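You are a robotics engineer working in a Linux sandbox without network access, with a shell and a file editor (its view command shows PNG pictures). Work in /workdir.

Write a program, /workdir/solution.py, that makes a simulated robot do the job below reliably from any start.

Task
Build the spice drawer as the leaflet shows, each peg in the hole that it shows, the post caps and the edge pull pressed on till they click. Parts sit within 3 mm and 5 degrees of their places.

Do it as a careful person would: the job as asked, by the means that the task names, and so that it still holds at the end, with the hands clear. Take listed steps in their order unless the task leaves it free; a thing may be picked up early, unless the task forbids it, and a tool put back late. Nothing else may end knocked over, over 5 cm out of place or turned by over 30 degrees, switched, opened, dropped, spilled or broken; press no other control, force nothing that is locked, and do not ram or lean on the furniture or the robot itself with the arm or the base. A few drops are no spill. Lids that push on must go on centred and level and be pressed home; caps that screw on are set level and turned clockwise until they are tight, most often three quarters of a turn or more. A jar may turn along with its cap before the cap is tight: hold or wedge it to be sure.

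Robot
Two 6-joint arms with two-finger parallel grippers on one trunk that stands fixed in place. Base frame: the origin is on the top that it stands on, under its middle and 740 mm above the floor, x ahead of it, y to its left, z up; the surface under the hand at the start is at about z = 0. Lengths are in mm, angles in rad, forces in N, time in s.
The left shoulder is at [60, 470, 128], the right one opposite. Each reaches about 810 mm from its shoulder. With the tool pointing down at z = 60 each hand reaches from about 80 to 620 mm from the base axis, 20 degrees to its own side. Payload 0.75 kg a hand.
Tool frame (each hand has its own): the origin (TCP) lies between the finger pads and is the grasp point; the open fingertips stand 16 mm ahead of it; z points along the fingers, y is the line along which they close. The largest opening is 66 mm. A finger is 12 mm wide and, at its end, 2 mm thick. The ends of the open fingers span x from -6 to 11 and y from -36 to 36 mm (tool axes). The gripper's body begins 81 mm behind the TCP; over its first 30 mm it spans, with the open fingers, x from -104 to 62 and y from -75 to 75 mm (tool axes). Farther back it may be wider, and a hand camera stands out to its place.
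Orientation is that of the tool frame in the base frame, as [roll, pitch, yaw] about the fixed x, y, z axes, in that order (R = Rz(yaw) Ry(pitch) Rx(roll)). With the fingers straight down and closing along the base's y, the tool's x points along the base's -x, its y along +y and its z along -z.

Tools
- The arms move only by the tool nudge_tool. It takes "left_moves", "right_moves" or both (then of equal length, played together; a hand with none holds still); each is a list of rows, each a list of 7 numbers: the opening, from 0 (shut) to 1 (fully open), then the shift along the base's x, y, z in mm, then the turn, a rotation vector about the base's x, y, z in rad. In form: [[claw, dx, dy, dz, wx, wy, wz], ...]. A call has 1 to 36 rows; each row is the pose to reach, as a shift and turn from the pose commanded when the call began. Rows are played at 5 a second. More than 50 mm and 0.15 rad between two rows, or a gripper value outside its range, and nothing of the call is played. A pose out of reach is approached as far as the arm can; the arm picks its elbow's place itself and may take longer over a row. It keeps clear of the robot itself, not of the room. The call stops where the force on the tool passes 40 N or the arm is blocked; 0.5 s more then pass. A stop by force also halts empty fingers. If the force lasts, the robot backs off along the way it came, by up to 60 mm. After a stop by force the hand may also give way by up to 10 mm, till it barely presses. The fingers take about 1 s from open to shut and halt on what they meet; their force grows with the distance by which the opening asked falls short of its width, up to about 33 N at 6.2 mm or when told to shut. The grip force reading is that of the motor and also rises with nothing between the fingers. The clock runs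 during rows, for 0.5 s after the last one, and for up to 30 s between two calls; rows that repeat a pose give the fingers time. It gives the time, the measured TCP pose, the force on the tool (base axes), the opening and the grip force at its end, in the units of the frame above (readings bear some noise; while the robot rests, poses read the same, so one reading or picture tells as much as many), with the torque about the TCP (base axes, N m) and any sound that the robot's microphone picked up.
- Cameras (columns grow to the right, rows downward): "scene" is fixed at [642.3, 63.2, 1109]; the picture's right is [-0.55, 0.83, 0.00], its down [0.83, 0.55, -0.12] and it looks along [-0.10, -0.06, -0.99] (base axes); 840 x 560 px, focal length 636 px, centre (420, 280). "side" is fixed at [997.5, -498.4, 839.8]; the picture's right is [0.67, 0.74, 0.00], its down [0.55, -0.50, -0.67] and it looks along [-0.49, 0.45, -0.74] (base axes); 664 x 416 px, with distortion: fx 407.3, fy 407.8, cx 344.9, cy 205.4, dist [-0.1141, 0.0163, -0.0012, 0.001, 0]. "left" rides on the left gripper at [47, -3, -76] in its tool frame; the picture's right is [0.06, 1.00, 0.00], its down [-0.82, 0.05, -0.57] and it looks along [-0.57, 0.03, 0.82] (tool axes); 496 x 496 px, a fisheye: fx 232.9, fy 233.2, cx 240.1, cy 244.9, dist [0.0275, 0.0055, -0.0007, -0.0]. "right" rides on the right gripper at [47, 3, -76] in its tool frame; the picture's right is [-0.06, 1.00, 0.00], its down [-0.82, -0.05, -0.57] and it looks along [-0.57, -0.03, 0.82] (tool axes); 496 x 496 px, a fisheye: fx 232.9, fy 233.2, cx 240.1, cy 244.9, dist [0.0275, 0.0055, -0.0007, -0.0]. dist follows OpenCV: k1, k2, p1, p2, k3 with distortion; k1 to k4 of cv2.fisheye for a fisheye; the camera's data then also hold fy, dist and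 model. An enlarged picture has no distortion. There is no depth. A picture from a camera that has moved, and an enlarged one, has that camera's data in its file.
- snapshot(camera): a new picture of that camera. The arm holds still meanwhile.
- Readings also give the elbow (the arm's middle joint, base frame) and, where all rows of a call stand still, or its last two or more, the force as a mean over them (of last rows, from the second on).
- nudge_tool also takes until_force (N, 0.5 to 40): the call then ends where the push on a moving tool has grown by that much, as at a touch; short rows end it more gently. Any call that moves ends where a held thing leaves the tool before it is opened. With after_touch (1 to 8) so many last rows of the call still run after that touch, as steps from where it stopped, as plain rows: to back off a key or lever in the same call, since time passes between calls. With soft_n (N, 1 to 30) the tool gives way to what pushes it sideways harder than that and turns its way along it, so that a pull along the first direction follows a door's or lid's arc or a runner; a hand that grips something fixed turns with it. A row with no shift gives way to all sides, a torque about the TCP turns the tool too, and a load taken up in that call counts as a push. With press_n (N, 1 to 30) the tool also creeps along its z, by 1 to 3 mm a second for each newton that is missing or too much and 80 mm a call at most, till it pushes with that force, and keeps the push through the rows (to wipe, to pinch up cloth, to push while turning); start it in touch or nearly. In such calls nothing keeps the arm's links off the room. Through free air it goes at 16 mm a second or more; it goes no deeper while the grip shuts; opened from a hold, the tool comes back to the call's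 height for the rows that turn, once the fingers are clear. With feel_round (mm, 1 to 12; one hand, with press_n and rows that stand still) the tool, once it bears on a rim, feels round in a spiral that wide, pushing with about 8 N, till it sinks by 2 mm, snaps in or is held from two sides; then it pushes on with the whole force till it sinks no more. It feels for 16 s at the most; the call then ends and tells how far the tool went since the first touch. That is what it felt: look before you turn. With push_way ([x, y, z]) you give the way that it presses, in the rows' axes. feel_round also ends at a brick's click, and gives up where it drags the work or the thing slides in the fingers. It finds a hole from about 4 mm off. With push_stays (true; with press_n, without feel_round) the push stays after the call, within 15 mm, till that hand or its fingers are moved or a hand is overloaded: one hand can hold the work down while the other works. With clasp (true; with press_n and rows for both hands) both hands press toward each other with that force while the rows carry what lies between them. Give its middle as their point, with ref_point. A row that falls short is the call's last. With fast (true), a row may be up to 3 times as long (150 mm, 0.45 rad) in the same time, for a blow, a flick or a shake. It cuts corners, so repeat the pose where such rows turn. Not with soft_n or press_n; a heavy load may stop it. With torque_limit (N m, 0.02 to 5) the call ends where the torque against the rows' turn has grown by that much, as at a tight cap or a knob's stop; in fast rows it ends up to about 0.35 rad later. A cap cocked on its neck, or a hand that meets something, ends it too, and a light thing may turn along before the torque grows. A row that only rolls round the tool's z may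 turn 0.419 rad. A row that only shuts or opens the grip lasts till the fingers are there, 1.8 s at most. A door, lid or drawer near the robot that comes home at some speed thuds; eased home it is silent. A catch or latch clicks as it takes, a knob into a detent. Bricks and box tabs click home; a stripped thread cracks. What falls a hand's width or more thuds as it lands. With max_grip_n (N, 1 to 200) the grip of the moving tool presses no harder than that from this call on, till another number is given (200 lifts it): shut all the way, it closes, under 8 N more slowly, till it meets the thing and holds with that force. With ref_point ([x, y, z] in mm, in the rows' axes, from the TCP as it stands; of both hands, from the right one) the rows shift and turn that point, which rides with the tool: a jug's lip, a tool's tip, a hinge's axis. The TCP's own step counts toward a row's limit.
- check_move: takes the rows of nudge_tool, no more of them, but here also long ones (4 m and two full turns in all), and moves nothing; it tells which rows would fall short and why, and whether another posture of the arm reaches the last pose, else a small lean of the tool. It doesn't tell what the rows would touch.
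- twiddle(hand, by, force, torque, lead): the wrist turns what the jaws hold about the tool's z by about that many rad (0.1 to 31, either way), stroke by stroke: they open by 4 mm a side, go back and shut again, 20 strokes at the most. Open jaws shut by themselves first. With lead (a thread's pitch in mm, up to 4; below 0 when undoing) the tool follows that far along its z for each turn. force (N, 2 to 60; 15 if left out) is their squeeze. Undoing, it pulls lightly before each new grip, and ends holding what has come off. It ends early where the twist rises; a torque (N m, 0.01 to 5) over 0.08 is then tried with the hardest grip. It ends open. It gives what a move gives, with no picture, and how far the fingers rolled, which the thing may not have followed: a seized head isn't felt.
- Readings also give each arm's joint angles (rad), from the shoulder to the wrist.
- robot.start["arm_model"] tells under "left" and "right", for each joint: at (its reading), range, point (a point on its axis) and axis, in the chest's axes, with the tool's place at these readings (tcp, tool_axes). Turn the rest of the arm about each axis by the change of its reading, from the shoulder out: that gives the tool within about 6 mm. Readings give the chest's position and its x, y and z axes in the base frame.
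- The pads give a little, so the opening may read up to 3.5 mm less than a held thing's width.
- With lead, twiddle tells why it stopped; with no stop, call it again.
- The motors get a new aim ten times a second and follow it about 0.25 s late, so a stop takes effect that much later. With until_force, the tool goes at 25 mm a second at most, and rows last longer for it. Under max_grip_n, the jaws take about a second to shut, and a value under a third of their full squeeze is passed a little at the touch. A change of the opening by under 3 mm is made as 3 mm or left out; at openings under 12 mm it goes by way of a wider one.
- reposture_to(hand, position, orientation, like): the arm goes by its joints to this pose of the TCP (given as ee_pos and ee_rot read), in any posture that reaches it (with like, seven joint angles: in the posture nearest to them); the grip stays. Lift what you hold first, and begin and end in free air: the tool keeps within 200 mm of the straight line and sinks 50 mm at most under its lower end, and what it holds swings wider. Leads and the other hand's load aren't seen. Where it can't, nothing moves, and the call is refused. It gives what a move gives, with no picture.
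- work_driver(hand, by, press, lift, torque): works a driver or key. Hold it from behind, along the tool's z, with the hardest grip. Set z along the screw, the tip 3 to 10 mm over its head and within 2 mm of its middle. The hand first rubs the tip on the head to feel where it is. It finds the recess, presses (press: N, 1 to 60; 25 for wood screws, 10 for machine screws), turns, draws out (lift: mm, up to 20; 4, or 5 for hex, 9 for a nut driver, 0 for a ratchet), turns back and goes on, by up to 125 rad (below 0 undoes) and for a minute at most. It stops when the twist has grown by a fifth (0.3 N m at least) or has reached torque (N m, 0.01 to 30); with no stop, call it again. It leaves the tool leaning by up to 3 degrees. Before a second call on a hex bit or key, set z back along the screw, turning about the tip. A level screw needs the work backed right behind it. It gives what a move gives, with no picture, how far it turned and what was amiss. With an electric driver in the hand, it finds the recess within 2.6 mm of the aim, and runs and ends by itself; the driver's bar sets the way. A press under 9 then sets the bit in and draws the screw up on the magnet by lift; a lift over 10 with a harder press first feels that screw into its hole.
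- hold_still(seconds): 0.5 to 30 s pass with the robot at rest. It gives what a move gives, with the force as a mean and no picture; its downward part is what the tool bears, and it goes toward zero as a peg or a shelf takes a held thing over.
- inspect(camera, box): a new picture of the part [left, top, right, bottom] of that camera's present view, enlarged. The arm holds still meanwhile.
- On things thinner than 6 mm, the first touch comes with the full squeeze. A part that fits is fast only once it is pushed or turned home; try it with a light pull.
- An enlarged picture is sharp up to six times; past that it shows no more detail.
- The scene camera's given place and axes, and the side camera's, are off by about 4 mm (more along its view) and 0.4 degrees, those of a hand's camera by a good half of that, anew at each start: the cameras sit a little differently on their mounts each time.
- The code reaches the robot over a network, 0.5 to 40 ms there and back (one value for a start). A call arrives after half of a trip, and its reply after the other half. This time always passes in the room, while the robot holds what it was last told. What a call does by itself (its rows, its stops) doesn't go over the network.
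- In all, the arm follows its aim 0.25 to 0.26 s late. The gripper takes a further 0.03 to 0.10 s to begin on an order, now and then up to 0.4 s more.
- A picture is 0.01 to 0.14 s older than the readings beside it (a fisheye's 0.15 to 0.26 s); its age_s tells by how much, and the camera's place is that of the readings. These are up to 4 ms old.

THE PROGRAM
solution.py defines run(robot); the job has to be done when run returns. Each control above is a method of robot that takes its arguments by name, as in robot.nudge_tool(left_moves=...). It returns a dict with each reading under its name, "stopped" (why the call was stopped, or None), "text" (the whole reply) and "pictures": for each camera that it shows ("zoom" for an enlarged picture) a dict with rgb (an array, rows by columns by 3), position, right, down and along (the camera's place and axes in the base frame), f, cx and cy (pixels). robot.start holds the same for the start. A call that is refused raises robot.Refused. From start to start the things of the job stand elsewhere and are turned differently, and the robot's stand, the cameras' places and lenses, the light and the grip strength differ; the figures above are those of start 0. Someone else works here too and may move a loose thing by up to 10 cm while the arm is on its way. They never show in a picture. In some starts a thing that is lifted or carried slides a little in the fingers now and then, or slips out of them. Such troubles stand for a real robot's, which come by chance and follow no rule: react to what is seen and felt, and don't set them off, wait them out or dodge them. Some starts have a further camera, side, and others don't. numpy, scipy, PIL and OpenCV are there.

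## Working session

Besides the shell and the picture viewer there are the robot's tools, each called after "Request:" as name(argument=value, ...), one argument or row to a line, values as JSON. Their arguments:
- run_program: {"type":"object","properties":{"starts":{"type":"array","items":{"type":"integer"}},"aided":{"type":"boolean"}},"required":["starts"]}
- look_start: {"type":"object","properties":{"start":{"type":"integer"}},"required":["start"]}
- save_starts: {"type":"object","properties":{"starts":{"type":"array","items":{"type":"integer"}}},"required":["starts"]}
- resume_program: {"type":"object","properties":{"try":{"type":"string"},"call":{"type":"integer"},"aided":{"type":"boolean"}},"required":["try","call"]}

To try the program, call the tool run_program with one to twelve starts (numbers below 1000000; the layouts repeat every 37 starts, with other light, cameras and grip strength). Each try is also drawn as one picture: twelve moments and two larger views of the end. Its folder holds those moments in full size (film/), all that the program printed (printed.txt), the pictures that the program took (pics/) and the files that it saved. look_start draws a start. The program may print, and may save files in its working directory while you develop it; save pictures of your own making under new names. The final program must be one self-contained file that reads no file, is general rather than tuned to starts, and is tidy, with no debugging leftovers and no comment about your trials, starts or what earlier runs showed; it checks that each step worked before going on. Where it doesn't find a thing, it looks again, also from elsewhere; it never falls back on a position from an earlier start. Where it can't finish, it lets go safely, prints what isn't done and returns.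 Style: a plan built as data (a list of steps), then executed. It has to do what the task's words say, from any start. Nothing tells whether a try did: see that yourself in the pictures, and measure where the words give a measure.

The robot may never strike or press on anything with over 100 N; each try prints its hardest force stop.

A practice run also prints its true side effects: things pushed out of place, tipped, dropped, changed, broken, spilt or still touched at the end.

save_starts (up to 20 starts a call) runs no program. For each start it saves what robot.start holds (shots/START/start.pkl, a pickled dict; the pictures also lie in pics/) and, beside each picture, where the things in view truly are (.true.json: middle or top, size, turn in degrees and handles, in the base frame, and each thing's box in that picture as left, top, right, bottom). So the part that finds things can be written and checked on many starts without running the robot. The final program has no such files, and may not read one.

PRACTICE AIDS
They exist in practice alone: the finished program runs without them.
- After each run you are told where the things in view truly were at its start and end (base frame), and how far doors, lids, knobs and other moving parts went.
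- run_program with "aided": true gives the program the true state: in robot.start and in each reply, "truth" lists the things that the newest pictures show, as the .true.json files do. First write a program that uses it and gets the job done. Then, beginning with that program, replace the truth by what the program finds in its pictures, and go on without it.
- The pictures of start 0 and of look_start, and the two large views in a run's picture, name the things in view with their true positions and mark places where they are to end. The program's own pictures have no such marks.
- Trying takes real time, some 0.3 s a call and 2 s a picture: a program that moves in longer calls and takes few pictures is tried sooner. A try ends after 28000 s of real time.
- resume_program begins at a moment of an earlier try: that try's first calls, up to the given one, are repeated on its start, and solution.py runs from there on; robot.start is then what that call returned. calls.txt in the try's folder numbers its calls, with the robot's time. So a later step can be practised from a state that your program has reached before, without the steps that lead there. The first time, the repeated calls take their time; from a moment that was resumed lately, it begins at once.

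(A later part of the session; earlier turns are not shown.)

Request:
run_program(
  starts=[77,78,79,80,81,82,83,84,85,86,87,88],
  aided=true,
)

```text
start 77: the program ran to its end; ended at 2815 s after 1794 calls; force stops 0; side effects: none; picture: runs/051_start77/film.png
truly, at the start (base frame, mm): drawer bottom middle [503.0, 19.0, 11.0], turned 91.0 degrees; corner post middle [407.0, 249.0, 52.0], turned 90.0 degrees; corner post middle [407.0, 303.0, 52.0], turned 90.0 degrees; corner post middle [407.0, 357.0, 52.0], turned 90.0 degrees; corner post middle [407.0, 411.0, 52.0], turned 90.0 degrees; jar peg middle [483.0, 205.0, 34.0], turned 113.0 degrees; jar peg middle [477.0, 303.0, 41.0], turned 90.0 degrees; jar peg middle [477.0, 357.0, 41.0], turned 90.0 degrees; jar peg middle [670.0, 172.0, 34.0], turned 148.0 degrees; short divider middle [625.0, -360.0, 36.0], turned 90.0 degrees; short divider middle [625.0, -210.0, 36.0], turned 90.0 degrees; long divider middle [572.0, -285.0, 36.0], turned 90.0 degrees; plain side panel middle [525.0, -285.0, 44.0], turned 90.0 degrees; ribbed side panel middle [477.0, -285.0, 44.0], turned 90.0 degrees; back panel middle [427.0, -285.0, 44.0], turned 90.0 degrees; oak front panel middle [292.0, -322.0, 11.0], turned -98.0 degrees
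truly, at the end (base frame, mm): drawer bottom middle [484.0, 16.0, 11.0], turned 105.0 degrees; corner post middle [554.0, 169.0, 55.0], turned -165.0 degrees; corner post middle [346.0, 111.0, 55.0], turned -75.0 degrees; corner post middle [414.0, -136.0, 55.0], turned 15.0 degrees; corner post middle [622.0, -78.0, 55.0], turned 107.0 degrees; jar peg middle [540.0, 62.0, 44.0], turned 144.0 degrees; jar peg middle [404.0, 61.0, 44.0], turned 163.0 degrees; jar peg middle [455.0, 40.0, 44.0], turned 136.0 degrees; jar peg middle [479.0, 116.0, 44.0], turned 178.0 degrees; short divider middle [467.0, -55.0, 49.0], turned 106.0 degrees; short divider middle [534.0, -36.0, 49.0], turned 106.0 degrees; long divider middle [481.0, 13.0, 49.0], turned -164.0 degrees; plain side panel middle [449.0, 139.0, 57.0], turned -164.0 degrees; ribbed side panel middle [517.0, -105.0, 57.0], turned -165.0 degrees; back panel middle [382.0, -13.0, 57.0], turned 105.0 degrees; oak front panel middle [585.0, 45.0, 57.0], turned 105.0 degrees
Trying again, as the oak front panel isn't where it was.
Trying again, as the oak front panel can't be made out for the hand-over.
Trying again, as the short divider isn't where it was.
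Trying again, as things aren't where they were.
reached 99

start 78: the program ran to its end; ended at 2769 s after 1816 calls; force stops 0; side effects: none; picture: runs/051_start78/film.png
truly, at the start (base frame, mm): drawer bottom middle [530.0, -11.0, 11.0], turned 82.0 degrees; corner post middle [410.0, 194.0, 52.0], turned 90.0 degrees; corner post middle [410.0, 248.0, 52.0], turned 90.0 degrees; corner post middle [410.0, 302.0, 52.0], turned 90.0 degrees; corner post middle [410.0, 356.0, 52.0], turned 90.0 degrees; jar peg middle [671.0, 181.0, 34.0], turned -162.0 degrees; jar peg middle [480.0, 248.0, 41.0], turned 90.0 degrees; jar peg middle [480.0, 302.0, 41.0], turned 90.0 degrees; jar peg middle [549.0, 436.0, 34.0], turned -15.0 degrees; short divider middle [625.0, -410.0, 36.0], turned 90.0 degrees; short divider middle [625.0, -260.0, 36.0], turned 90.0 degrees; long divider middle [572.0, -335.0, 36.0], turned 90.0 degrees; plain side panel middle [525.0, -335.0, 44.0], turned 90.0 degrees; ribbed side panel middle [477.0, -335.0, 44.0], turned 90.0 degrees; back panel middle [427.0, -335.0, 44.0], turned 90.0 degrees; oak front panel middle [289.0, -324.0, 41.0], turned 161.0 degrees
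truly, at the end (base frame, mm): drawer bottom middle [498.0, -31.0, 11.0], turned 70.0 degrees; corner post middle [440.0, 127.0, 55.0], turned -110.0 degrees; corner post middle [352.0, -113.0, 55.0], turned -20.0 degrees; corner post middle [643.0, 53.0, 55.0], turned 159.0 degrees; corner post middle [555.0, -188.0, 55.0], turned 70.0 degrees; jar peg middle [552.0, 54.0, 44.0], turned 119.0 degrees; jar peg middle [458.0, 53.0, 44.0], turned 100.0 degrees; jar peg middle [487.0, 6.0, 44.0], turned 175.0 degrees; jar peg middle [570.0, -25.0, 44.0], turned -140.0 degrees; short divider middle [442.0, -78.0, 49.0], turned 70.0 degrees; short divider middle [508.0, -102.0, 49.0], turned 70.0 degrees; long divider middle [493.0, -32.0, 49.0], turned 160.0 degrees; plain side panel middle [541.0, 90.0, 57.0], turned 160.0 degrees; ribbed side panel middle [454.0, -148.0, 57.0], turned 160.0 degrees; back panel middle [398.0, 6.0, 57.0], turned 70.0 degrees; oak front panel middle [596.0, -67.0, 57.0], turned 70.0 degrees
Trying again, as there is no way to get the edge pull to its place.
reached 99

start 79: the program ran to its end; ended at 2674 s after 1750 calls; force stops 0; side effects: none; picture: runs/051_start79/film.png
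truly, at the start (base frame, mm): drawer bottom middle [499.0, -16.0, 11.0], turned 93.0 degrees; corner post middle [409.0, 199.0, 52.0], turned 91.0 degrees; corner post middle [408.0, 253.0, 52.0], turned 91.0 degrees; corner post middle [408.0, 307.0, 52.0], turned 91.0 degrees; corner post middle [407.0, 361.0, 52.0], turned 91.0 degrees; jar peg middle [671.0, -71.0, 34.0], turned -95.0 degrees; jar peg middle [478.0, 254.0, 41.0], turned 91.0 degrees; jar peg middle [478.0, 308.0, 41.0], turned 91.0 degrees; jar peg middle [360.0, 448.0, 34.0], turned -54.0 degrees; short divider middle [625.0, -410.0, 36.0], turned 90.0 degrees; short divider middle [625.0, -260.0, 36.0], turned 90.0 degrees; long divider middle [572.0, -335.0, 36.0], turned 90.0 degrees; plain side panel middle [525.0, -335.0, 44.0], turned 90.0 degrees; ribbed side panel middle [477.0, -335.0, 44.0], turned 90.0 degrees; back panel middle [427.0, -335.0, 44.0], turned 90.0 degrees; oak front panel middle [372.0, -335.0, 44.0], turned 90.0 degrees
truly, at the end (base frame, mm): drawer bottom middle [485.0, -38.0, 11.0], turned 69.0 degrees; corner post middle [632.0, 44.0, 55.0], turned 159.0 degrees; corner post middle [429.0, 120.0, 55.0], turned -111.0 degrees; corner post middle [339.0, -119.0, 55.0], turned -21.0 degrees; corner post middle [541.0, -196.0, 55.0], turned 69.0 degrees; jar peg middle [557.0, -33.0, 44.0], turned -70.0 degrees; jar peg middle [446.0, 45.0, 44.0], turned 71.0 degrees; jar peg middle [475.0, -2.0, 44.0], turned 157.0 degrees; jar peg middle [540.0, 46.0, 44.0], turned -60.0 degrees; short divider middle [430.0, -85.0, 49.0], turned 69.0 degrees; short divider middle [495.0, -110.0, 49.0], turned 69.0 degrees; long divider middle [482.0, -40.0, 49.0], turned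 159.0 degrees; plain side panel middle [530.0, 82.0, 57.0], turned 159.0 degrees; ribbed side panel middle [440.0, -155.0, 57.0], turned 159.0 degrees; back panel middle [386.0, -1.0, 57.0], turned 69.0 degrees; oak front panel middle [584.0, -76.0, 57.0], turned 69.0 degrees
Trying again, as the cap isn't where it was.
Trying again, as the cap isn't where it was.
Trying again, as there is no way to get the edge pull to its place.
Trying again, as the edge pull didn't stay in its place.
Trying again, as there is no way to get the edge pull to its place.
Trying again, as there is no way to get the edge pull to its place.
Trying again, as there is no way to get the edge pull to its place.
rts), self)
                   ~~~~~^^^^^^^^^^^^^^^^^^^^^^^^^^^^^^^^^^^^^^^^^^^^^^^^^^^^^^^^^^^^^^^^^^^^^^^^^^^^
  File "solution.py", line 1999, in fetch
    raise NoWay(f"there is no way to get the {step.kind.name} to its place")
<run_path>.NoWay: there is no way to get the edge pull to its place

start 80: the program ran to its end; ended at 551 s after 353 calls; force stops 0; side effects: dr base is still touched; picture: runs/051_start80/film.png
truly, at the start (base frame, mm): drawer bottom middle [535.0, -14.0, 11.0], turned 99.0 degrees; corner post middle [410.0, 194.0, 52.0], turned 90.0 degrees; corner post middle [410.0, 248.0, 52.0], turned 90.0 degrees; corner post middle [410.0, 302.0, 52.0], turned 90.0 degrees; corner post middle [410.0, 356.0, 52.0], turned 90.0 degrees; jar peg middle [513.0, 441.0, 34.0], turned -174.0 degrees; jar peg middle [480.0, 248.0, 41.0], turned 90.0 degrees; jar peg middle [480.0, 302.0, 41.0], turned 90.0 degrees; jar peg middle [374.0, 415.0, 34.0], turned -18.0 degrees; short divider middle [625.0, -410.0, 36.0], turned 90.0 degrees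; short divider middle [625.0, -260.0, 36.0], turned 90.0 degrees; long divider middle [572.0, -335.0, 36.0], turned 90.0 degrees; plain side panel middle [525.0, -335.0, 44.0], turned 90.0 degrees; ribbed side panel middle [477.0, -335.0, 44.0], turned 90.0 degrees; back panel middle [427.0, -335.0, 44.0], turned 90.0 degrees; oak front panel middle [372.0, -335.0, 44.0], turned 90.0 degrees
truly, at the end (base frame, mm): drawer bottom middle [545.0, -58.0, 11.0], turned 107.0 degrees; corner post middle [410.0, 194.0, 52.0], turned 90.0 degrees; corner post middle [410.0, 248.0, 52.0], turned 90.0 degrees; corner post middle [410.0, 302.0, 52.0], turned 90.0 degrees; corner post middle [410.0, 356.0, 52.0], turned 90.0 degrees; jar peg middle [513.0, 441.0, 34.0], turned -174.0 degrees; jar peg middle [480.0, 248.0, 41.0], turned 90.0 degrees; jar peg middle [480.0, 302.0, 41.0], turned 90.0 degrees; jar peg middle [374.0, 415.0, 34.0], turned -18.0 degrees; short divider middle [625.0, -412.0, 36.0], turned 90.0 degrees; short divider middle [625.0, -262.0, 36.0], turned 90.0 degrees; long divider middle [573.0, -337.0, 36.0], turned 90.0 degrees; plain side panel middle [525.0, -337.0, 44.0], turned 90.0 degrees; ribbed side panel middle [478.0, -337.0, 44.0], turned 90.0 degrees; back panel middle [428.0, -337.0, 44.0], turned 90.0 degrees; oak front panel middle [373.0, -337.0, 44.0], turned 90.0 degrees
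Trying again, as the drawer bottom slipped from between the fingertips.
Trying again, as the drawer bottom slipped from between the fingertips.
Trying again, as the drawer bottom slipped from between the fingertips.
Trying again, as the drawer bottom slipped from between the fingertips.
Trying again, as the drawer bottom slipped from between the fingertips.
e 2546, in bring_within_reach
    slide_drawer(cell, goal, holds)
    ~~~~~~~~~~~~^^^^^^^^^^^^^^^^^^^
  File "solution.py", line 2517, in slide_drawer
    raise Trouble("the drawer bottom slipped from between the fingertips")
<run_path>.Trouble: the drawer bottom slipped from between the fingertips

start 81: the program ran to its end; ended at 3013 s after 1956 calls; force stops 0; side effects: none; picture: runs/051_start81/film.png
truly, at the start (base frame, mm): drawer bottom middle [520.0, -22.0, 11.0], turned 91.0 degrees; corner post middle [407.0, 204.0, 52.0], turned 89.0 degrees; corner post middle [408.0, 258.0, 52.0], turned 89.0 degrees; corner post middle [409.0, 312.0, 52.0], turned 89.0 degrees; corner post middle [410.0, 366.0, 52.0], turned 89.0 degrees; jar peg middle [672.0, -92.0, 34.0], turned -83.0 degrees; jar peg middle [478.0, 257.0, 41.0], turned 89.0 degrees; jar peg middle [479.0, 311.0, 41.0], turned 89.0 degrees; jar peg middle [333.0, 209.0, 34.0], turned -22.0 degrees; short divider middle [625.0, -410.0, 36.0], turned 90.0 degrees; short divider middle [625.0, -260.0, 36.0], turned 90.0 degrees; long divider middle [572.0, -335.0, 36.0], turned 90.0 degrees; plain side panel middle [525.0, -335.0, 44.0], turned 90.0 degrees; ribbed side panel middle [477.0, -335.0, 44.0], turned 90.0 degrees; back panel middle [427.0, -335.0, 44.0], turned 90.0 degrees; oak front panel middle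 [281.0, -405.0, 35.0], turned -92.0 degrees
truly, at the end (base frame, mm): drawer bottom middle [498.0, -23.0, 11.0], turned 70.0 degrees; corner post middle [441.0, 135.0, 55.0], turned -110.0 degrees; corner post middle [352.0, -106.0, 55.0], turned -20.0 degrees; corner post middle [644.0, 59.0, 55.0], turned 158.0 degrees; corner post middle [555.0, -181.0, 55.0], turned 70.0 degrees; jar peg middle [570.0, -18.0, 44.0], turned -29.0 degrees; jar peg middle [458.0, 60.0, 44.0], turned -89.0 degrees; jar peg middle [488.0, 12.0, 44.0], turned 173.0 degrees; jar peg middle [553.0, 61.0, 44.0], turned -92.0 degrees; short divider middle [443.0, -71.0, 49.0], turned 70.0 degrees; short divider middle [508.0, -95.0, 49.0], turned 70.0 degrees; long divider middle [494.0, -25.0, 49.0], turned 160.0 degrees; plain side panel middle [542.0, 97.0, 57.0], turned 160.0 degrees; ribbed side panel middle [454.0, -141.0, 57.0], turned 160.0 degrees; back panel middle [398.0, 13.0, 57.0], turned 70.0 degrees; oak front panel middle [596.0, -60.0, 57.0], turned 70.0 degrees
Trying again, as the cap isn't where it was.
Trying again, as the drawer bottom slipped from between the fingertips.
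Trying again, as the peg didn't stay in its place.
Trying again, as the left arm fell short.
Trying again, as the edge pull isn't where it was.
reached 99

start 82: the program ran to its end; ended at 3204 s after 2127 calls; force stops 0; side effects: none; picture: runs/051_start82/film.png
truly, at the start (base frame, mm): drawer bottom middle [487.0, -64.0, 11.0], turned 93.0 degrees; corner post middle [410.0, 144.0, 52.0], turned 90.0 degrees; corner post middle [410.0, 198.0, 52.0], turned 90.0 degrees; corner post middle [410.0, 252.0, 52.0], turned 90.0 degrees; corner post middle [410.0, 306.0, 52.0], turned 90.0 degrees; jar peg middle [658.0, 51.0, 34.0], turned 169.0 degrees; jar peg middle [480.0, 198.0, 41.0], turned 90.0 degrees; jar peg middle [480.0, 252.0, 41.0], turned 90.0 degrees; jar peg middle [378.0, 376.0, 34.0], turned 160.0 degrees; short divider middle [625.0, -460.0, 36.0], turned 90.0 degrees; short divider middle [625.0, -310.0, 36.0], turned 90.0 degrees; long divider middle [572.0, -385.0, 36.0], turned 90.0 degrees; plain side panel middle [525.0, -385.0, 44.0], turned 90.0 degrees; ribbed side panel middle [477.0, -385.0, 44.0], turned 90.0 degrees; back panel middle [427.0, -385.0, 44.0], turned 90.0 degrees; oak front panel middle [307.0, -447.0, 41.0], turned -137.0 degrees
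truly, at the end (base frame, mm): drawer bottom middle [480.0, -75.0, 11.0], turned 77.0 degrees; corner post middle [403.0, 73.0, 55.0], turned -103.0 degrees; corner post middle [347.0, -177.0, 55.0], turned -13.0 degrees; corner post middle [614.0, 26.0, 55.0], turned 166.0 degrees; corner post middle [557.0, -224.0, 55.0], turned 77.0 degrees; jar peg middle [551.0, -61.0, 44.0], turned 153.0 degrees; jar peg middle [431.0, 2.0, 44.0], turned 89.0 degrees; jar peg middle [466.0, -41.0, 44.0], turned 153.0 degrees; jar peg middle [523.0, 15.0, 44.0], turned -104.0 degrees; short divider middle [500.0, -146.0, 49.0], turned 77.0 degrees; short divider middle [432.0, -130.0, 49.0], turned 77.0 degrees; long divider middle [476.0, -78.0, 49.0], turned 167.0 degrees; plain side panel middle [508.0, 49.0, 57.0], turned 167.0 degrees; ribbed side panel middle [452.0, -198.0, 57.0], turned 167.0 degrees; back panel middle [377.0, -53.0, 57.0], turned 77.0 degrees; oak front panel middle [583.0, -99.0, 57.0], turned 77.0 degrees
Trying again, as the oak front panel can't be fitted as it lies in the fingers.
Trying again, as the oak front panel can't be fitted as it lies in the fingers.
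Trying again, as the oak front panel can't be fitted as it lies in the fingers.
Trying again, as the oak front panel can't be fitted as it lies in the fingers.
Trying again, as there is no way to get the edge pull to its place.
reached 99

start 83: the program ran to its end; ended at 2936 s after 1836 calls; force stops 0; side effects: none; picture: runs/051_start83/film.png
truly, at the start (base frame, mm): drawer bottom middle [524.0, -83.0, 11.0], turned 95.0 degrees; corner post middle [410.0, 144.0, 52.0], turned 90.0 degrees; corner post middle [410.0, 198.0, 52.0], turned 90.0 degrees; corner post middle [410.0, 252.0, 52.0], turned 90.0 degrees; corner post middle [410.0, 306.0, 52.0], turned 90.0 degrees; jar peg middle [507.0, 368.0, 34.0], turned -36.0 degrees; jar peg middle [480.0, 198.0, 41.0], turned 90.0 degrees; jar peg middle [480.0, 252.0, 41.0], turned 90.0 degrees; jar peg middle [344.0, 62.0, 34.0], turned -50.0 degrees; short divider middle [625.0, -460.0, 36.0], turned 90.0 degrees; short divider middle [625.0, -310.0, 36.0], turned 90.0 degrees; long divider middle [572.0, -385.0, 36.0], turned 90.0 degrees; plain side panel middle [525.0, -385.0, 44.0], turned 90.0 degrees; ribbed side panel middle [477.0, -385.0, 44.0], turned 90.0 degrees; back panel middle [427.0, -385.0, 44.0], turned 90.0 degrees; oak front panel middle [372.0, -385.0, 44.0], turned 90.0 degrees
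truly, at the end (base frame, mm): drawer bottom middle [504.0, -59.0, 11.0], turned 75.0 degrees; corner post middle [433.0, 93.0, 55.0], turned -105.0 degrees; corner post middle [365.0, -154.0, 55.0], turned -15.0 degrees; corner post middle [642.0, 36.0, 55.0], turned 163.0 degrees; corner post middle [573.0, -211.0, 55.0], turned 75.0 degrees; jar peg middle [575.0, -48.0, 44.0], turned 24.0 degrees; jar peg middle [457.0, 20.0, 44.0], turned 121.0 degrees; jar peg middle [490.0, -24.0, 44.0], turned 152.0 degrees; jar peg middle [551.0, 30.0, 44.0], turned 11.0 degrees; short divider middle [520.0, -130.0, 49.0], turned -105.0 degrees; short divider middle [452.0, -111.0, 49.0], turned 75.0 degrees; long divider middle [499.0, -61.0, 49.0], turned 165.0 degrees; plain side panel middle [537.0, 65.0, 57.0], turned -15.0 degrees; ribbed side panel middle [469.0, -180.0, 57.0], turned 165.0 degrees; back panel middle [401.0, -32.0, 57.0], turned 75.0 degrees; oak front panel middle [605.0, -88.0, 57.0], turned 75.0 degrees
Trying again, as there is no way to get the oak front panel to its place.
Trying again, as the long divider can't be fitted as it lies in the fingers.
Trying again, as things aren't where they were.
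reached 99

start 84: the program ran to its end; ended at 2720 s after 1813 calls; force stops 0; side effects: none; picture: runs/051_start84/film.png
truly, at the start (base frame, mm): drawer bottom middle [516.0, -38.0, 11.0], turned 88.0 degrees; corner post middle [410.0, 194.0, 52.0], turned 90.0 degrees; corner post middle [410.0, 248.0, 52.0], turned 90.0 degrees; corner post middle [410.0, 302.0, 52.0], turned 90.0 degrees; corner post middle [410.0, 356.0, 52.0], turned 90.0 degrees; jar peg middle [676.0, 243.0, 34.0], turned -150.0 degrees; jar peg middle [480.0, 248.0, 41.0], turned 90.0 degrees; jar peg middle [480.0, 302.0, 41.0], turned 90.0 degrees; jar peg middle [327.0, 339.0, 34.0], turned -173.0 degrees; short divider middle [625.0, -410.0, 36.0], turned 90.0 degrees; short divider middle [625.0, -260.0, 36.0], turned 90.0 degrees; long divider middle [572.0, -335.0, 36.0], turned 90.0 degrees; plain side panel middle [525.0, -335.0, 44.0], turned 90.0 degrees; ribbed side panel middle [477.0, -335.0, 44.0], turned 90.0 degrees; back panel middle [427.0, -335.0, 44.0], turned 90.0 degrees; oak front panel middle [372.0, -335.0, 44.0], turned 90.0 degrees
truly, at the end (base frame, mm): drawer bottom middle [493.0, -20.0, 11.0], turned 74.0 degrees; corner post middle [423.0, 133.0, 55.0], turned -106.0 degrees; corner post middle [354.0, -114.0, 55.0], turned -16.0 degrees; corner post middle [631.0, 74.0, 55.0], turned 162.0 degrees; corner post middle [562.0, -172.0, 55.0], turned 74.0 degrees; jar peg middle [564.0, -9.0, 44.0], turned -149.0 degrees; jar peg middle [446.0, 60.0, 44.0], turned 104.0 degrees; jar peg middle [479.0, 15.0, 44.0], turned 179.0 degrees; jar peg middle [540.0, 69.0, 44.0], turned -141.0 degrees; short divider middle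 [441.0, -72.0, 49.0], turned 74.0 degrees; short divider middle [508.0, -91.0, 49.0], turned 74.0 degrees; long divider middle [488.0, -22.0, 49.0], turned 164.0 degrees; plain side panel middle [527.0, 104.0, 57.0], turned 164.0 degrees; ribbed side panel middle [458.0, -140.0, 57.0], turned 164.0 degrees; back panel middle [390.0, 8.0, 57.0], turned 74.0 degrees; oak front panel middle [593.0, -49.0, 57.0], turned 74.0 degrees
reached 99

start 85: the program ran to its end; ended at 2645 s after 1981 calls; force stops 0; side effects: none; picture: runs/051_start85/film.png
truly, at the start (base frame, mm): drawer bottom middle [479.0, -62.0, 11.0], turned 91.0 degrees; corner post middle [405.0, 147.0, 52.0], turned 88.0 degrees; corner post middle [407.0, 201.0, 52.0], turned 88.0 degrees; corner post middle [409.0, 255.0, 52.0], turned 88.0 degrees; corner post middle [411.0, 309.0, 52.0], turned 88.0 degrees; jar peg middle [654.0, -121.0, 34.0], turned -164.0 degrees; jar peg middle [477.0, 198.0, 41.0], turned 88.0 degrees; jar peg middle [479.0, 252.0, 41.0], turned 88.0 degrees; jar peg middle [651.0, 50.0, 34.0], turned -61.0 degrees; short divider middle [625.0, -460.0, 36.0], turned 90.0 degrees; short divider middle [625.0, -310.0, 36.0], turned 90.0 degrees; long divider middle [572.0, -385.0, 36.0], turned 90.0 degrees; plain side panel middle [525.0, -385.0, 44.0], turned 90.0 degrees; ribbed side panel middle [477.0, -385.0, 44.0], turned 90.0 degrees; back panel middle [427.0, -385.0, 44.0], turned 90.0 degrees; oak front panel middle [372.0, -385.0, 44.0], turned 90.0 degrees
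truly, at the end (base frame, mm): drawer bottom middle [458.0, -77.0, 11.0], turned 80.0 degrees; corner post middle [375.0, 68.0, 55.0], turned -100.0 degrees; corner post middle [329.0, -184.0, 55.0], turned -10.0 degrees; corner post middle [588.0, 30.0, 55.0], turned 170.0 degrees; corner post middle [542.0, -222.0, 55.0], turned 80.0 degrees; jar peg middle [498.0, 16.0, 44.0], turned -132.0 degrees; jar peg middle [405.0, -2.0, 44.0], turned 95.0 degrees; jar peg middle [442.0, -43.0, 44.0], turned 156.0 degrees; jar peg middle [529.0, -59.0, 44.0], turned -56.0 degrees; short divider middle [482.0, -146.0, 49.0], turned 80.0 degrees; short divider middle [413.0, -133.0, 49.0], turned 80.0 degrees; long divider middle [456.0, -79.0, 49.0], turned 170.0 degrees; plain side panel middle [481.0, 50.0, 57.0], turned 170.0 degrees; ribbed side panel middle [437.0, -201.0, 57.0], turned 170.0 degrees; back panel middle [354.0, -57.0, 57.0], turned 80.0 degrees; oak front panel middle [562.0, -95.0, 57.0], turned 80.0 degrees
Trying again, as the left arm fell short.
Trying again, as the cap isn't where it was.
Trying again, as there is no way to get the cap to its place.
Trying again, as there is no way to get the cap to its place.
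Trying again, as there is no way to get the cap to its place.
Trying again, as there is no way to get the cap to its place.
 ~~~~~~~^^^^^^^^^^^^^^^^^^^^^^^^^^^^
  File "solution.py", line 1910, in pick_up
    reach_for(cell, part, grip)
    ~~~~~~~~~^^^^^^^^^^^^^^^^^^
  File "solution.py", line 1899, in reach_for
    raise Trouble(f"the {part.kind.name} isn't where it was")
<run_path>.Trouble: the cap isn't where it was

start 86: the program ran to its end; ended at 1707 s after 1042 calls; force stops 0; side effects: none; picture: runs/051_start86/film.png
truly, at the start (base frame, mm): drawer bottom middle [499.0, -2.0, 11.0], turned 90.0 degrees; corner post middle [410.0, 194.0, 52.0], turned 90.0 degrees; corner post middle [410.0, 248.0, 52.0], turned 90.0 degrees; corner post middle [410.0, 302.0, 52.0], turned 90.0 degrees; corner post middle [410.0, 356.0, 52.0], turned 90.0 degrees; jar peg middle [220.0, 316.0, 34.0], turned 98.0 degrees; jar peg middle [480.0, 248.0, 41.0], turned 90.0 degrees; jar peg middle [480.0, 302.0, 41.0], turned 90.0 degrees; jar peg middle [335.0, 393.0, 34.0], turned -130.0 degrees; short divider middle [625.0, -410.0, 36.0], turned 90.0 degrees; short divider middle [625.0, -260.0, 36.0], turned 90.0 degrees; long divider middle [572.0, -335.0, 36.0], turned 90.0 degrees; plain side panel middle [525.0, -335.0, 44.0], turned 90.0 degrees; ribbed side panel middle [478.0, -335.0, 44.0], turned 90.0 degrees; back panel middle [428.0, -335.0, 44.0], turned 90.0 degrees; oak front panel middle [372.0, -335.0, 44.0], turned 90.0 degrees
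truly, at the end (base frame, mm): drawer bottom middle [473.0, -27.0, 11.0], turned 67.0 degrees; corner post middle [410.0, 194.0, 52.0], turned 90.0 degrees; corner post middle [410.0, 248.0, 52.0], turned 90.0 degrees; corner post middle [410.0, 302.0, 52.0], turned 90.0 degrees; corner post middle [410.0, 356.0, 52.0], turned 90.0 degrees; jar peg middle [637.0, 142.0, 9.0], turned -119.0 degrees; jar peg middle [438.0, 58.0, 44.0], turned 150.0 degrees; jar peg middle [465.0, 9.0, 44.0], turned -79.0 degrees; jar peg middle [532.0, 55.0, 44.0], turned 76.0 degrees; short divider middle [625.0, -410.0, 36.0], turned 90.0 degrees; short divider middle [625.0, -260.0, 36.0], turned 90.0 degrees; long divider middle [572.0, -335.0, 36.0], turned 90.0 degrees; plain side panel middle [525.0, -335.0, 44.0], turned 90.0 degrees; ribbed side panel middle [478.0, -335.0, 44.0], turned 90.0 degrees; back panel middle [428.0, -335.0, 44.0], turned 90.0 degrees; oak front panel middle [372.0, -335.0, 44.0], turned 90.0 degrees
Trying again, as the peg didn't stay in its place.
Trying again, as there is no way to get the peg to its place.
Trying again, as there is no way to get the peg to its place.
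Trying again, as there is no way to get the peg to its place.
Trying again, as there is no way to get the peg to its place.
Trying again, as there is no way to get the peg to its place.
 or parts), self)
                   ~~~~~^^^^^^^^^^^^^^^^^^^^^^^^^^^^^^^^^^^^^^^^^^^^^^^^^^^^^^^^^^^^^^^^^^^^^^^^^^^^
  File "solution.py", line 1999, in fetch
    raise NoWay(f"there is no way to get the {step.kind.name} to its place")
<run_path>.NoWay: there is no way to get the peg to its place

start 87: the program ran to its end; ended at 2555 s after 1696 calls; force stops 0; side effects: none; picture: runs/051_start87/film.png
truly, at the start (base frame, mm): drawer bottom middle [481.0, -38.0, 11.0], turned 89.0 degrees; corner post middle [410.0, 194.0, 52.0], turned 90.0 degrees; corner post middle [410.0, 248.0, 52.0], turned 90.0 degrees; corner post middle [410.0, 302.0, 52.0], turned 90.0 degrees; corner post middle [410.0, 356.0, 52.0], turned 90.0 degrees; jar peg middle [509.0, 443.0, 34.0], turned 10.0 degrees; jar peg middle [480.0, 248.0, 41.0], turned 90.0 degrees; jar peg middle [480.0, 302.0, 41.0], turned 90.0 degrees; jar peg middle [224.0, 252.0, 34.0], turned -85.0 degrees; short divider middle [625.0, -410.0, 36.0], turned 90.0 degrees; short divider middle [625.0, -260.0, 36.0], turned 90.0 degrees; long divider middle [572.0, -335.0, 36.0], turned 90.0 degrees; plain side panel middle [525.0, -335.0, 44.0], turned 90.0 degrees; ribbed side panel middle [478.0, -335.0, 44.0], turned 90.0 degrees; back panel middle [428.0, -335.0, 44.0], turned 90.0 degrees; oak front panel middle [287.0, -327.0, 41.0], turned 166.0 degrees
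truly, at the end (base frame, mm): drawer bottom middle [457.0, -40.0, 11.0], turned 76.0 degrees; corner post middle [383.0, 110.0, 55.0], turned -104.0 degrees; corner post middle [321.0, -139.0, 55.0], turned -14.0 degrees; corner post middle [593.0, 58.0, 55.0], turned 166.0 degrees; corner post middle [531.0, -191.0, 55.0], turned 76.0 degrees; jar peg middle [528.0, -27.0, 44.0], turned -106.0 degrees; jar peg middle [408.0, 38.0, 44.0], turned -88.0 degrees; jar peg middle [443.0, -6.0, 44.0], turned -179.0 degrees; jar peg middle [502.0, 50.0, 44.0], turned 7.0 degrees; short divider middle [407.0, -94.0, 49.0], turned 76.0 degrees; short divider middle [475.0, -111.0, 49.0], turned 76.0 degrees; long divider middle [453.0, -42.0, 49.0], turned 166.0 degrees; plain side panel middle [487.0, 84.0, 57.0], turned 166.0 degrees; ribbed side panel middle [426.0, -162.0, 57.0], turned 166.0 degrees; back panel middle [354.0, -15.0, 57.0], turned 76.0 degrees; oak front panel middle [560.0, -66.0, 57.0], turned 76.0 degrees
Trying again, as things aren't where they were.
Trying again, as the cap isn't where it was.
reached 99

start 88: the program ran to its end; ended at 2642 s after 1780 calls; force stops 0; side effects: none; picture: runs/051_start88/film.png
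truly, at the start (base frame, mm): drawer bottom middle [493.0, -1.0, 11.0], turned 92.0 degrees; corner post middle [405.0, 200.0, 52.0], turned 90.0 degrees; corner post middle [406.0, 254.0, 52.0], turned 90.0 degrees; corner post middle [406.0, 308.0, 52.0], turned 90.0 degrees; corner post middle [406.0, 362.0, 52.0], turned 90.0 degrees; jar peg middle [651.0, 133.0, 34.0], turned 123.0 degrees; jar peg middle [476.0, 254.0, 41.0], turned 90.0 degrees; jar peg middle [476.0, 308.0, 41.0], turned 90.0 degrees; jar peg middle [225.0, 273.0, 34.0], turned 160.0 degrees; short divider middle [625.0, -410.0, 36.0], turned 90.0 degrees; short divider middle [625.0, -260.0, 36.0], turned 90.0 degrees; long divider middle [572.0, -335.0, 36.0], turned 90.0 degrees; plain side panel middle [525.0, -335.0, 44.0], turned 90.0 degrees; ribbed side panel middle [477.0, -335.0, 44.0], turned 90.0 degrees; back panel middle [427.0, -335.0, 44.0], turned 90.0 degrees; oak front panel middle [286.0, -335.0, 41.0], turned 14.0 degrees
truly, at the end (base frame, mm): drawer bottom middle [466.0, -25.0, 11.0], turned 71.0 degrees; corner post middle [405.0, 131.0, 55.0], turned -109.0 degrees; corner post middle [322.0, -111.0, 55.0], turned -19.0 degrees; corner post middle [610.0, 60.0, 55.0], turned 161.0 degrees; corner post middle [527.0, -182.0, 55.0], turned 71.0 degrees; jar peg middle [519.0, 60.0, 44.0], turned 30.0 degrees; jar peg middle [424.0, 57.0, 44.0], turned 71.0 degrees; jar peg middle [455.0, 11.0, 44.0], turned 175.0 degrees; jar peg middle [538.0, -18.0, 44.0], turned 97.0 degrees; short divider middle [411.0, -74.0, 49.0], turned 71.0 degrees; short divider middle [478.0, -97.0, 49.0], turned 71.0 degrees; long divider middle [462.0, -27.0, 49.0], turned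 161.0 degrees; plain side panel middle [507.0, 96.0, 57.0], turned 161.0 degrees; ribbed side panel middle [424.0, -144.0, 57.0], turned 161.0 degrees; back panel middle [365.0, 9.0, 57.0], turned 71.0 degrees; oak front panel middle [566.0, -60.0, 57.0], turned 71.0 degrees
reached 99
```

```bash
cd /workdir; ls; wc -l src/*.py; cat bd.sh; cat f.sh t.sh
```

```text
__pycache__
b.sh
bd.sh
be.sh
big.py
caps.py
caps2.py
crop.py
dev.py
dims.py
e1.py
ed.py
exp
f.sh
last
lean.py
lg.sh
mont.py
pics
pk.py
pk2.py
py
rp.py
runs
sc.py
sc2.py
see.py
shots
solution.py
src
src_027
src_033
src_035
src_036
src_037
src_040
src_041b
src_051
start0
sub.py
t.sh
t1.py
t2.py
t3.py
t4.py
tr.py
v
why.py
   259 src/arm.py
    98 src/cam.py
   204 src/carry.py
   266 src/cell.py
    79 src/devhooks.py
   125 src/find.py
   214 src/fit.py
   162 src/geo.py
   127 src/kinds.py
   122 src/main.py
   151 src/plan.py
   211 src/shapes.py
   229 src/survey.py
   501 src/work.py
  2748 total
#!/bin/bash
# dev build: bd.sh RUNFILE [RESUME_PKL] [LAST]
cd /workdir; { cat src/{geo,cam,shapes,fit,find,kinds,plan,arm,cell,survey,carry,work,main,devhooks}.py; echo "RESUME='$2'; LAST=${3:-99}"; cat exp/$1.py; } > solution.py; python3 -m py_compile solution.py
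#!/bin/bash
sed -n "/^STEP $2 /,/^== checkpoint/p" /workdir/runs/$1/log.txt | grep -v "above\|fit scene\|follow\|   miss" | sed -E 's/ +/ /g; s/\[ /[/g; s/\. / /g; s/\.\]/]/g; s/ \]/]/g' | cut -c1-${3:-170}
#!/bin/bash
# t.sh RUN CALL [before] [width]: the log lines that lead up to the trouble at that call
grep -v "above\|fit scene\|follow\|   miss" /workdir/runs/$1/log.txt | grep -B ${3:-14} -A ${5:-0} "TROUBLE.*call $2\$" | sed -E 's/ cam[lr] \[[^]]*\]//g; s/ +/ /g; s/\[ /[/g; s/\. / /g; s/\.\]/]/g; s/ \]/]/g' | cut -c1-${4:-170}
```

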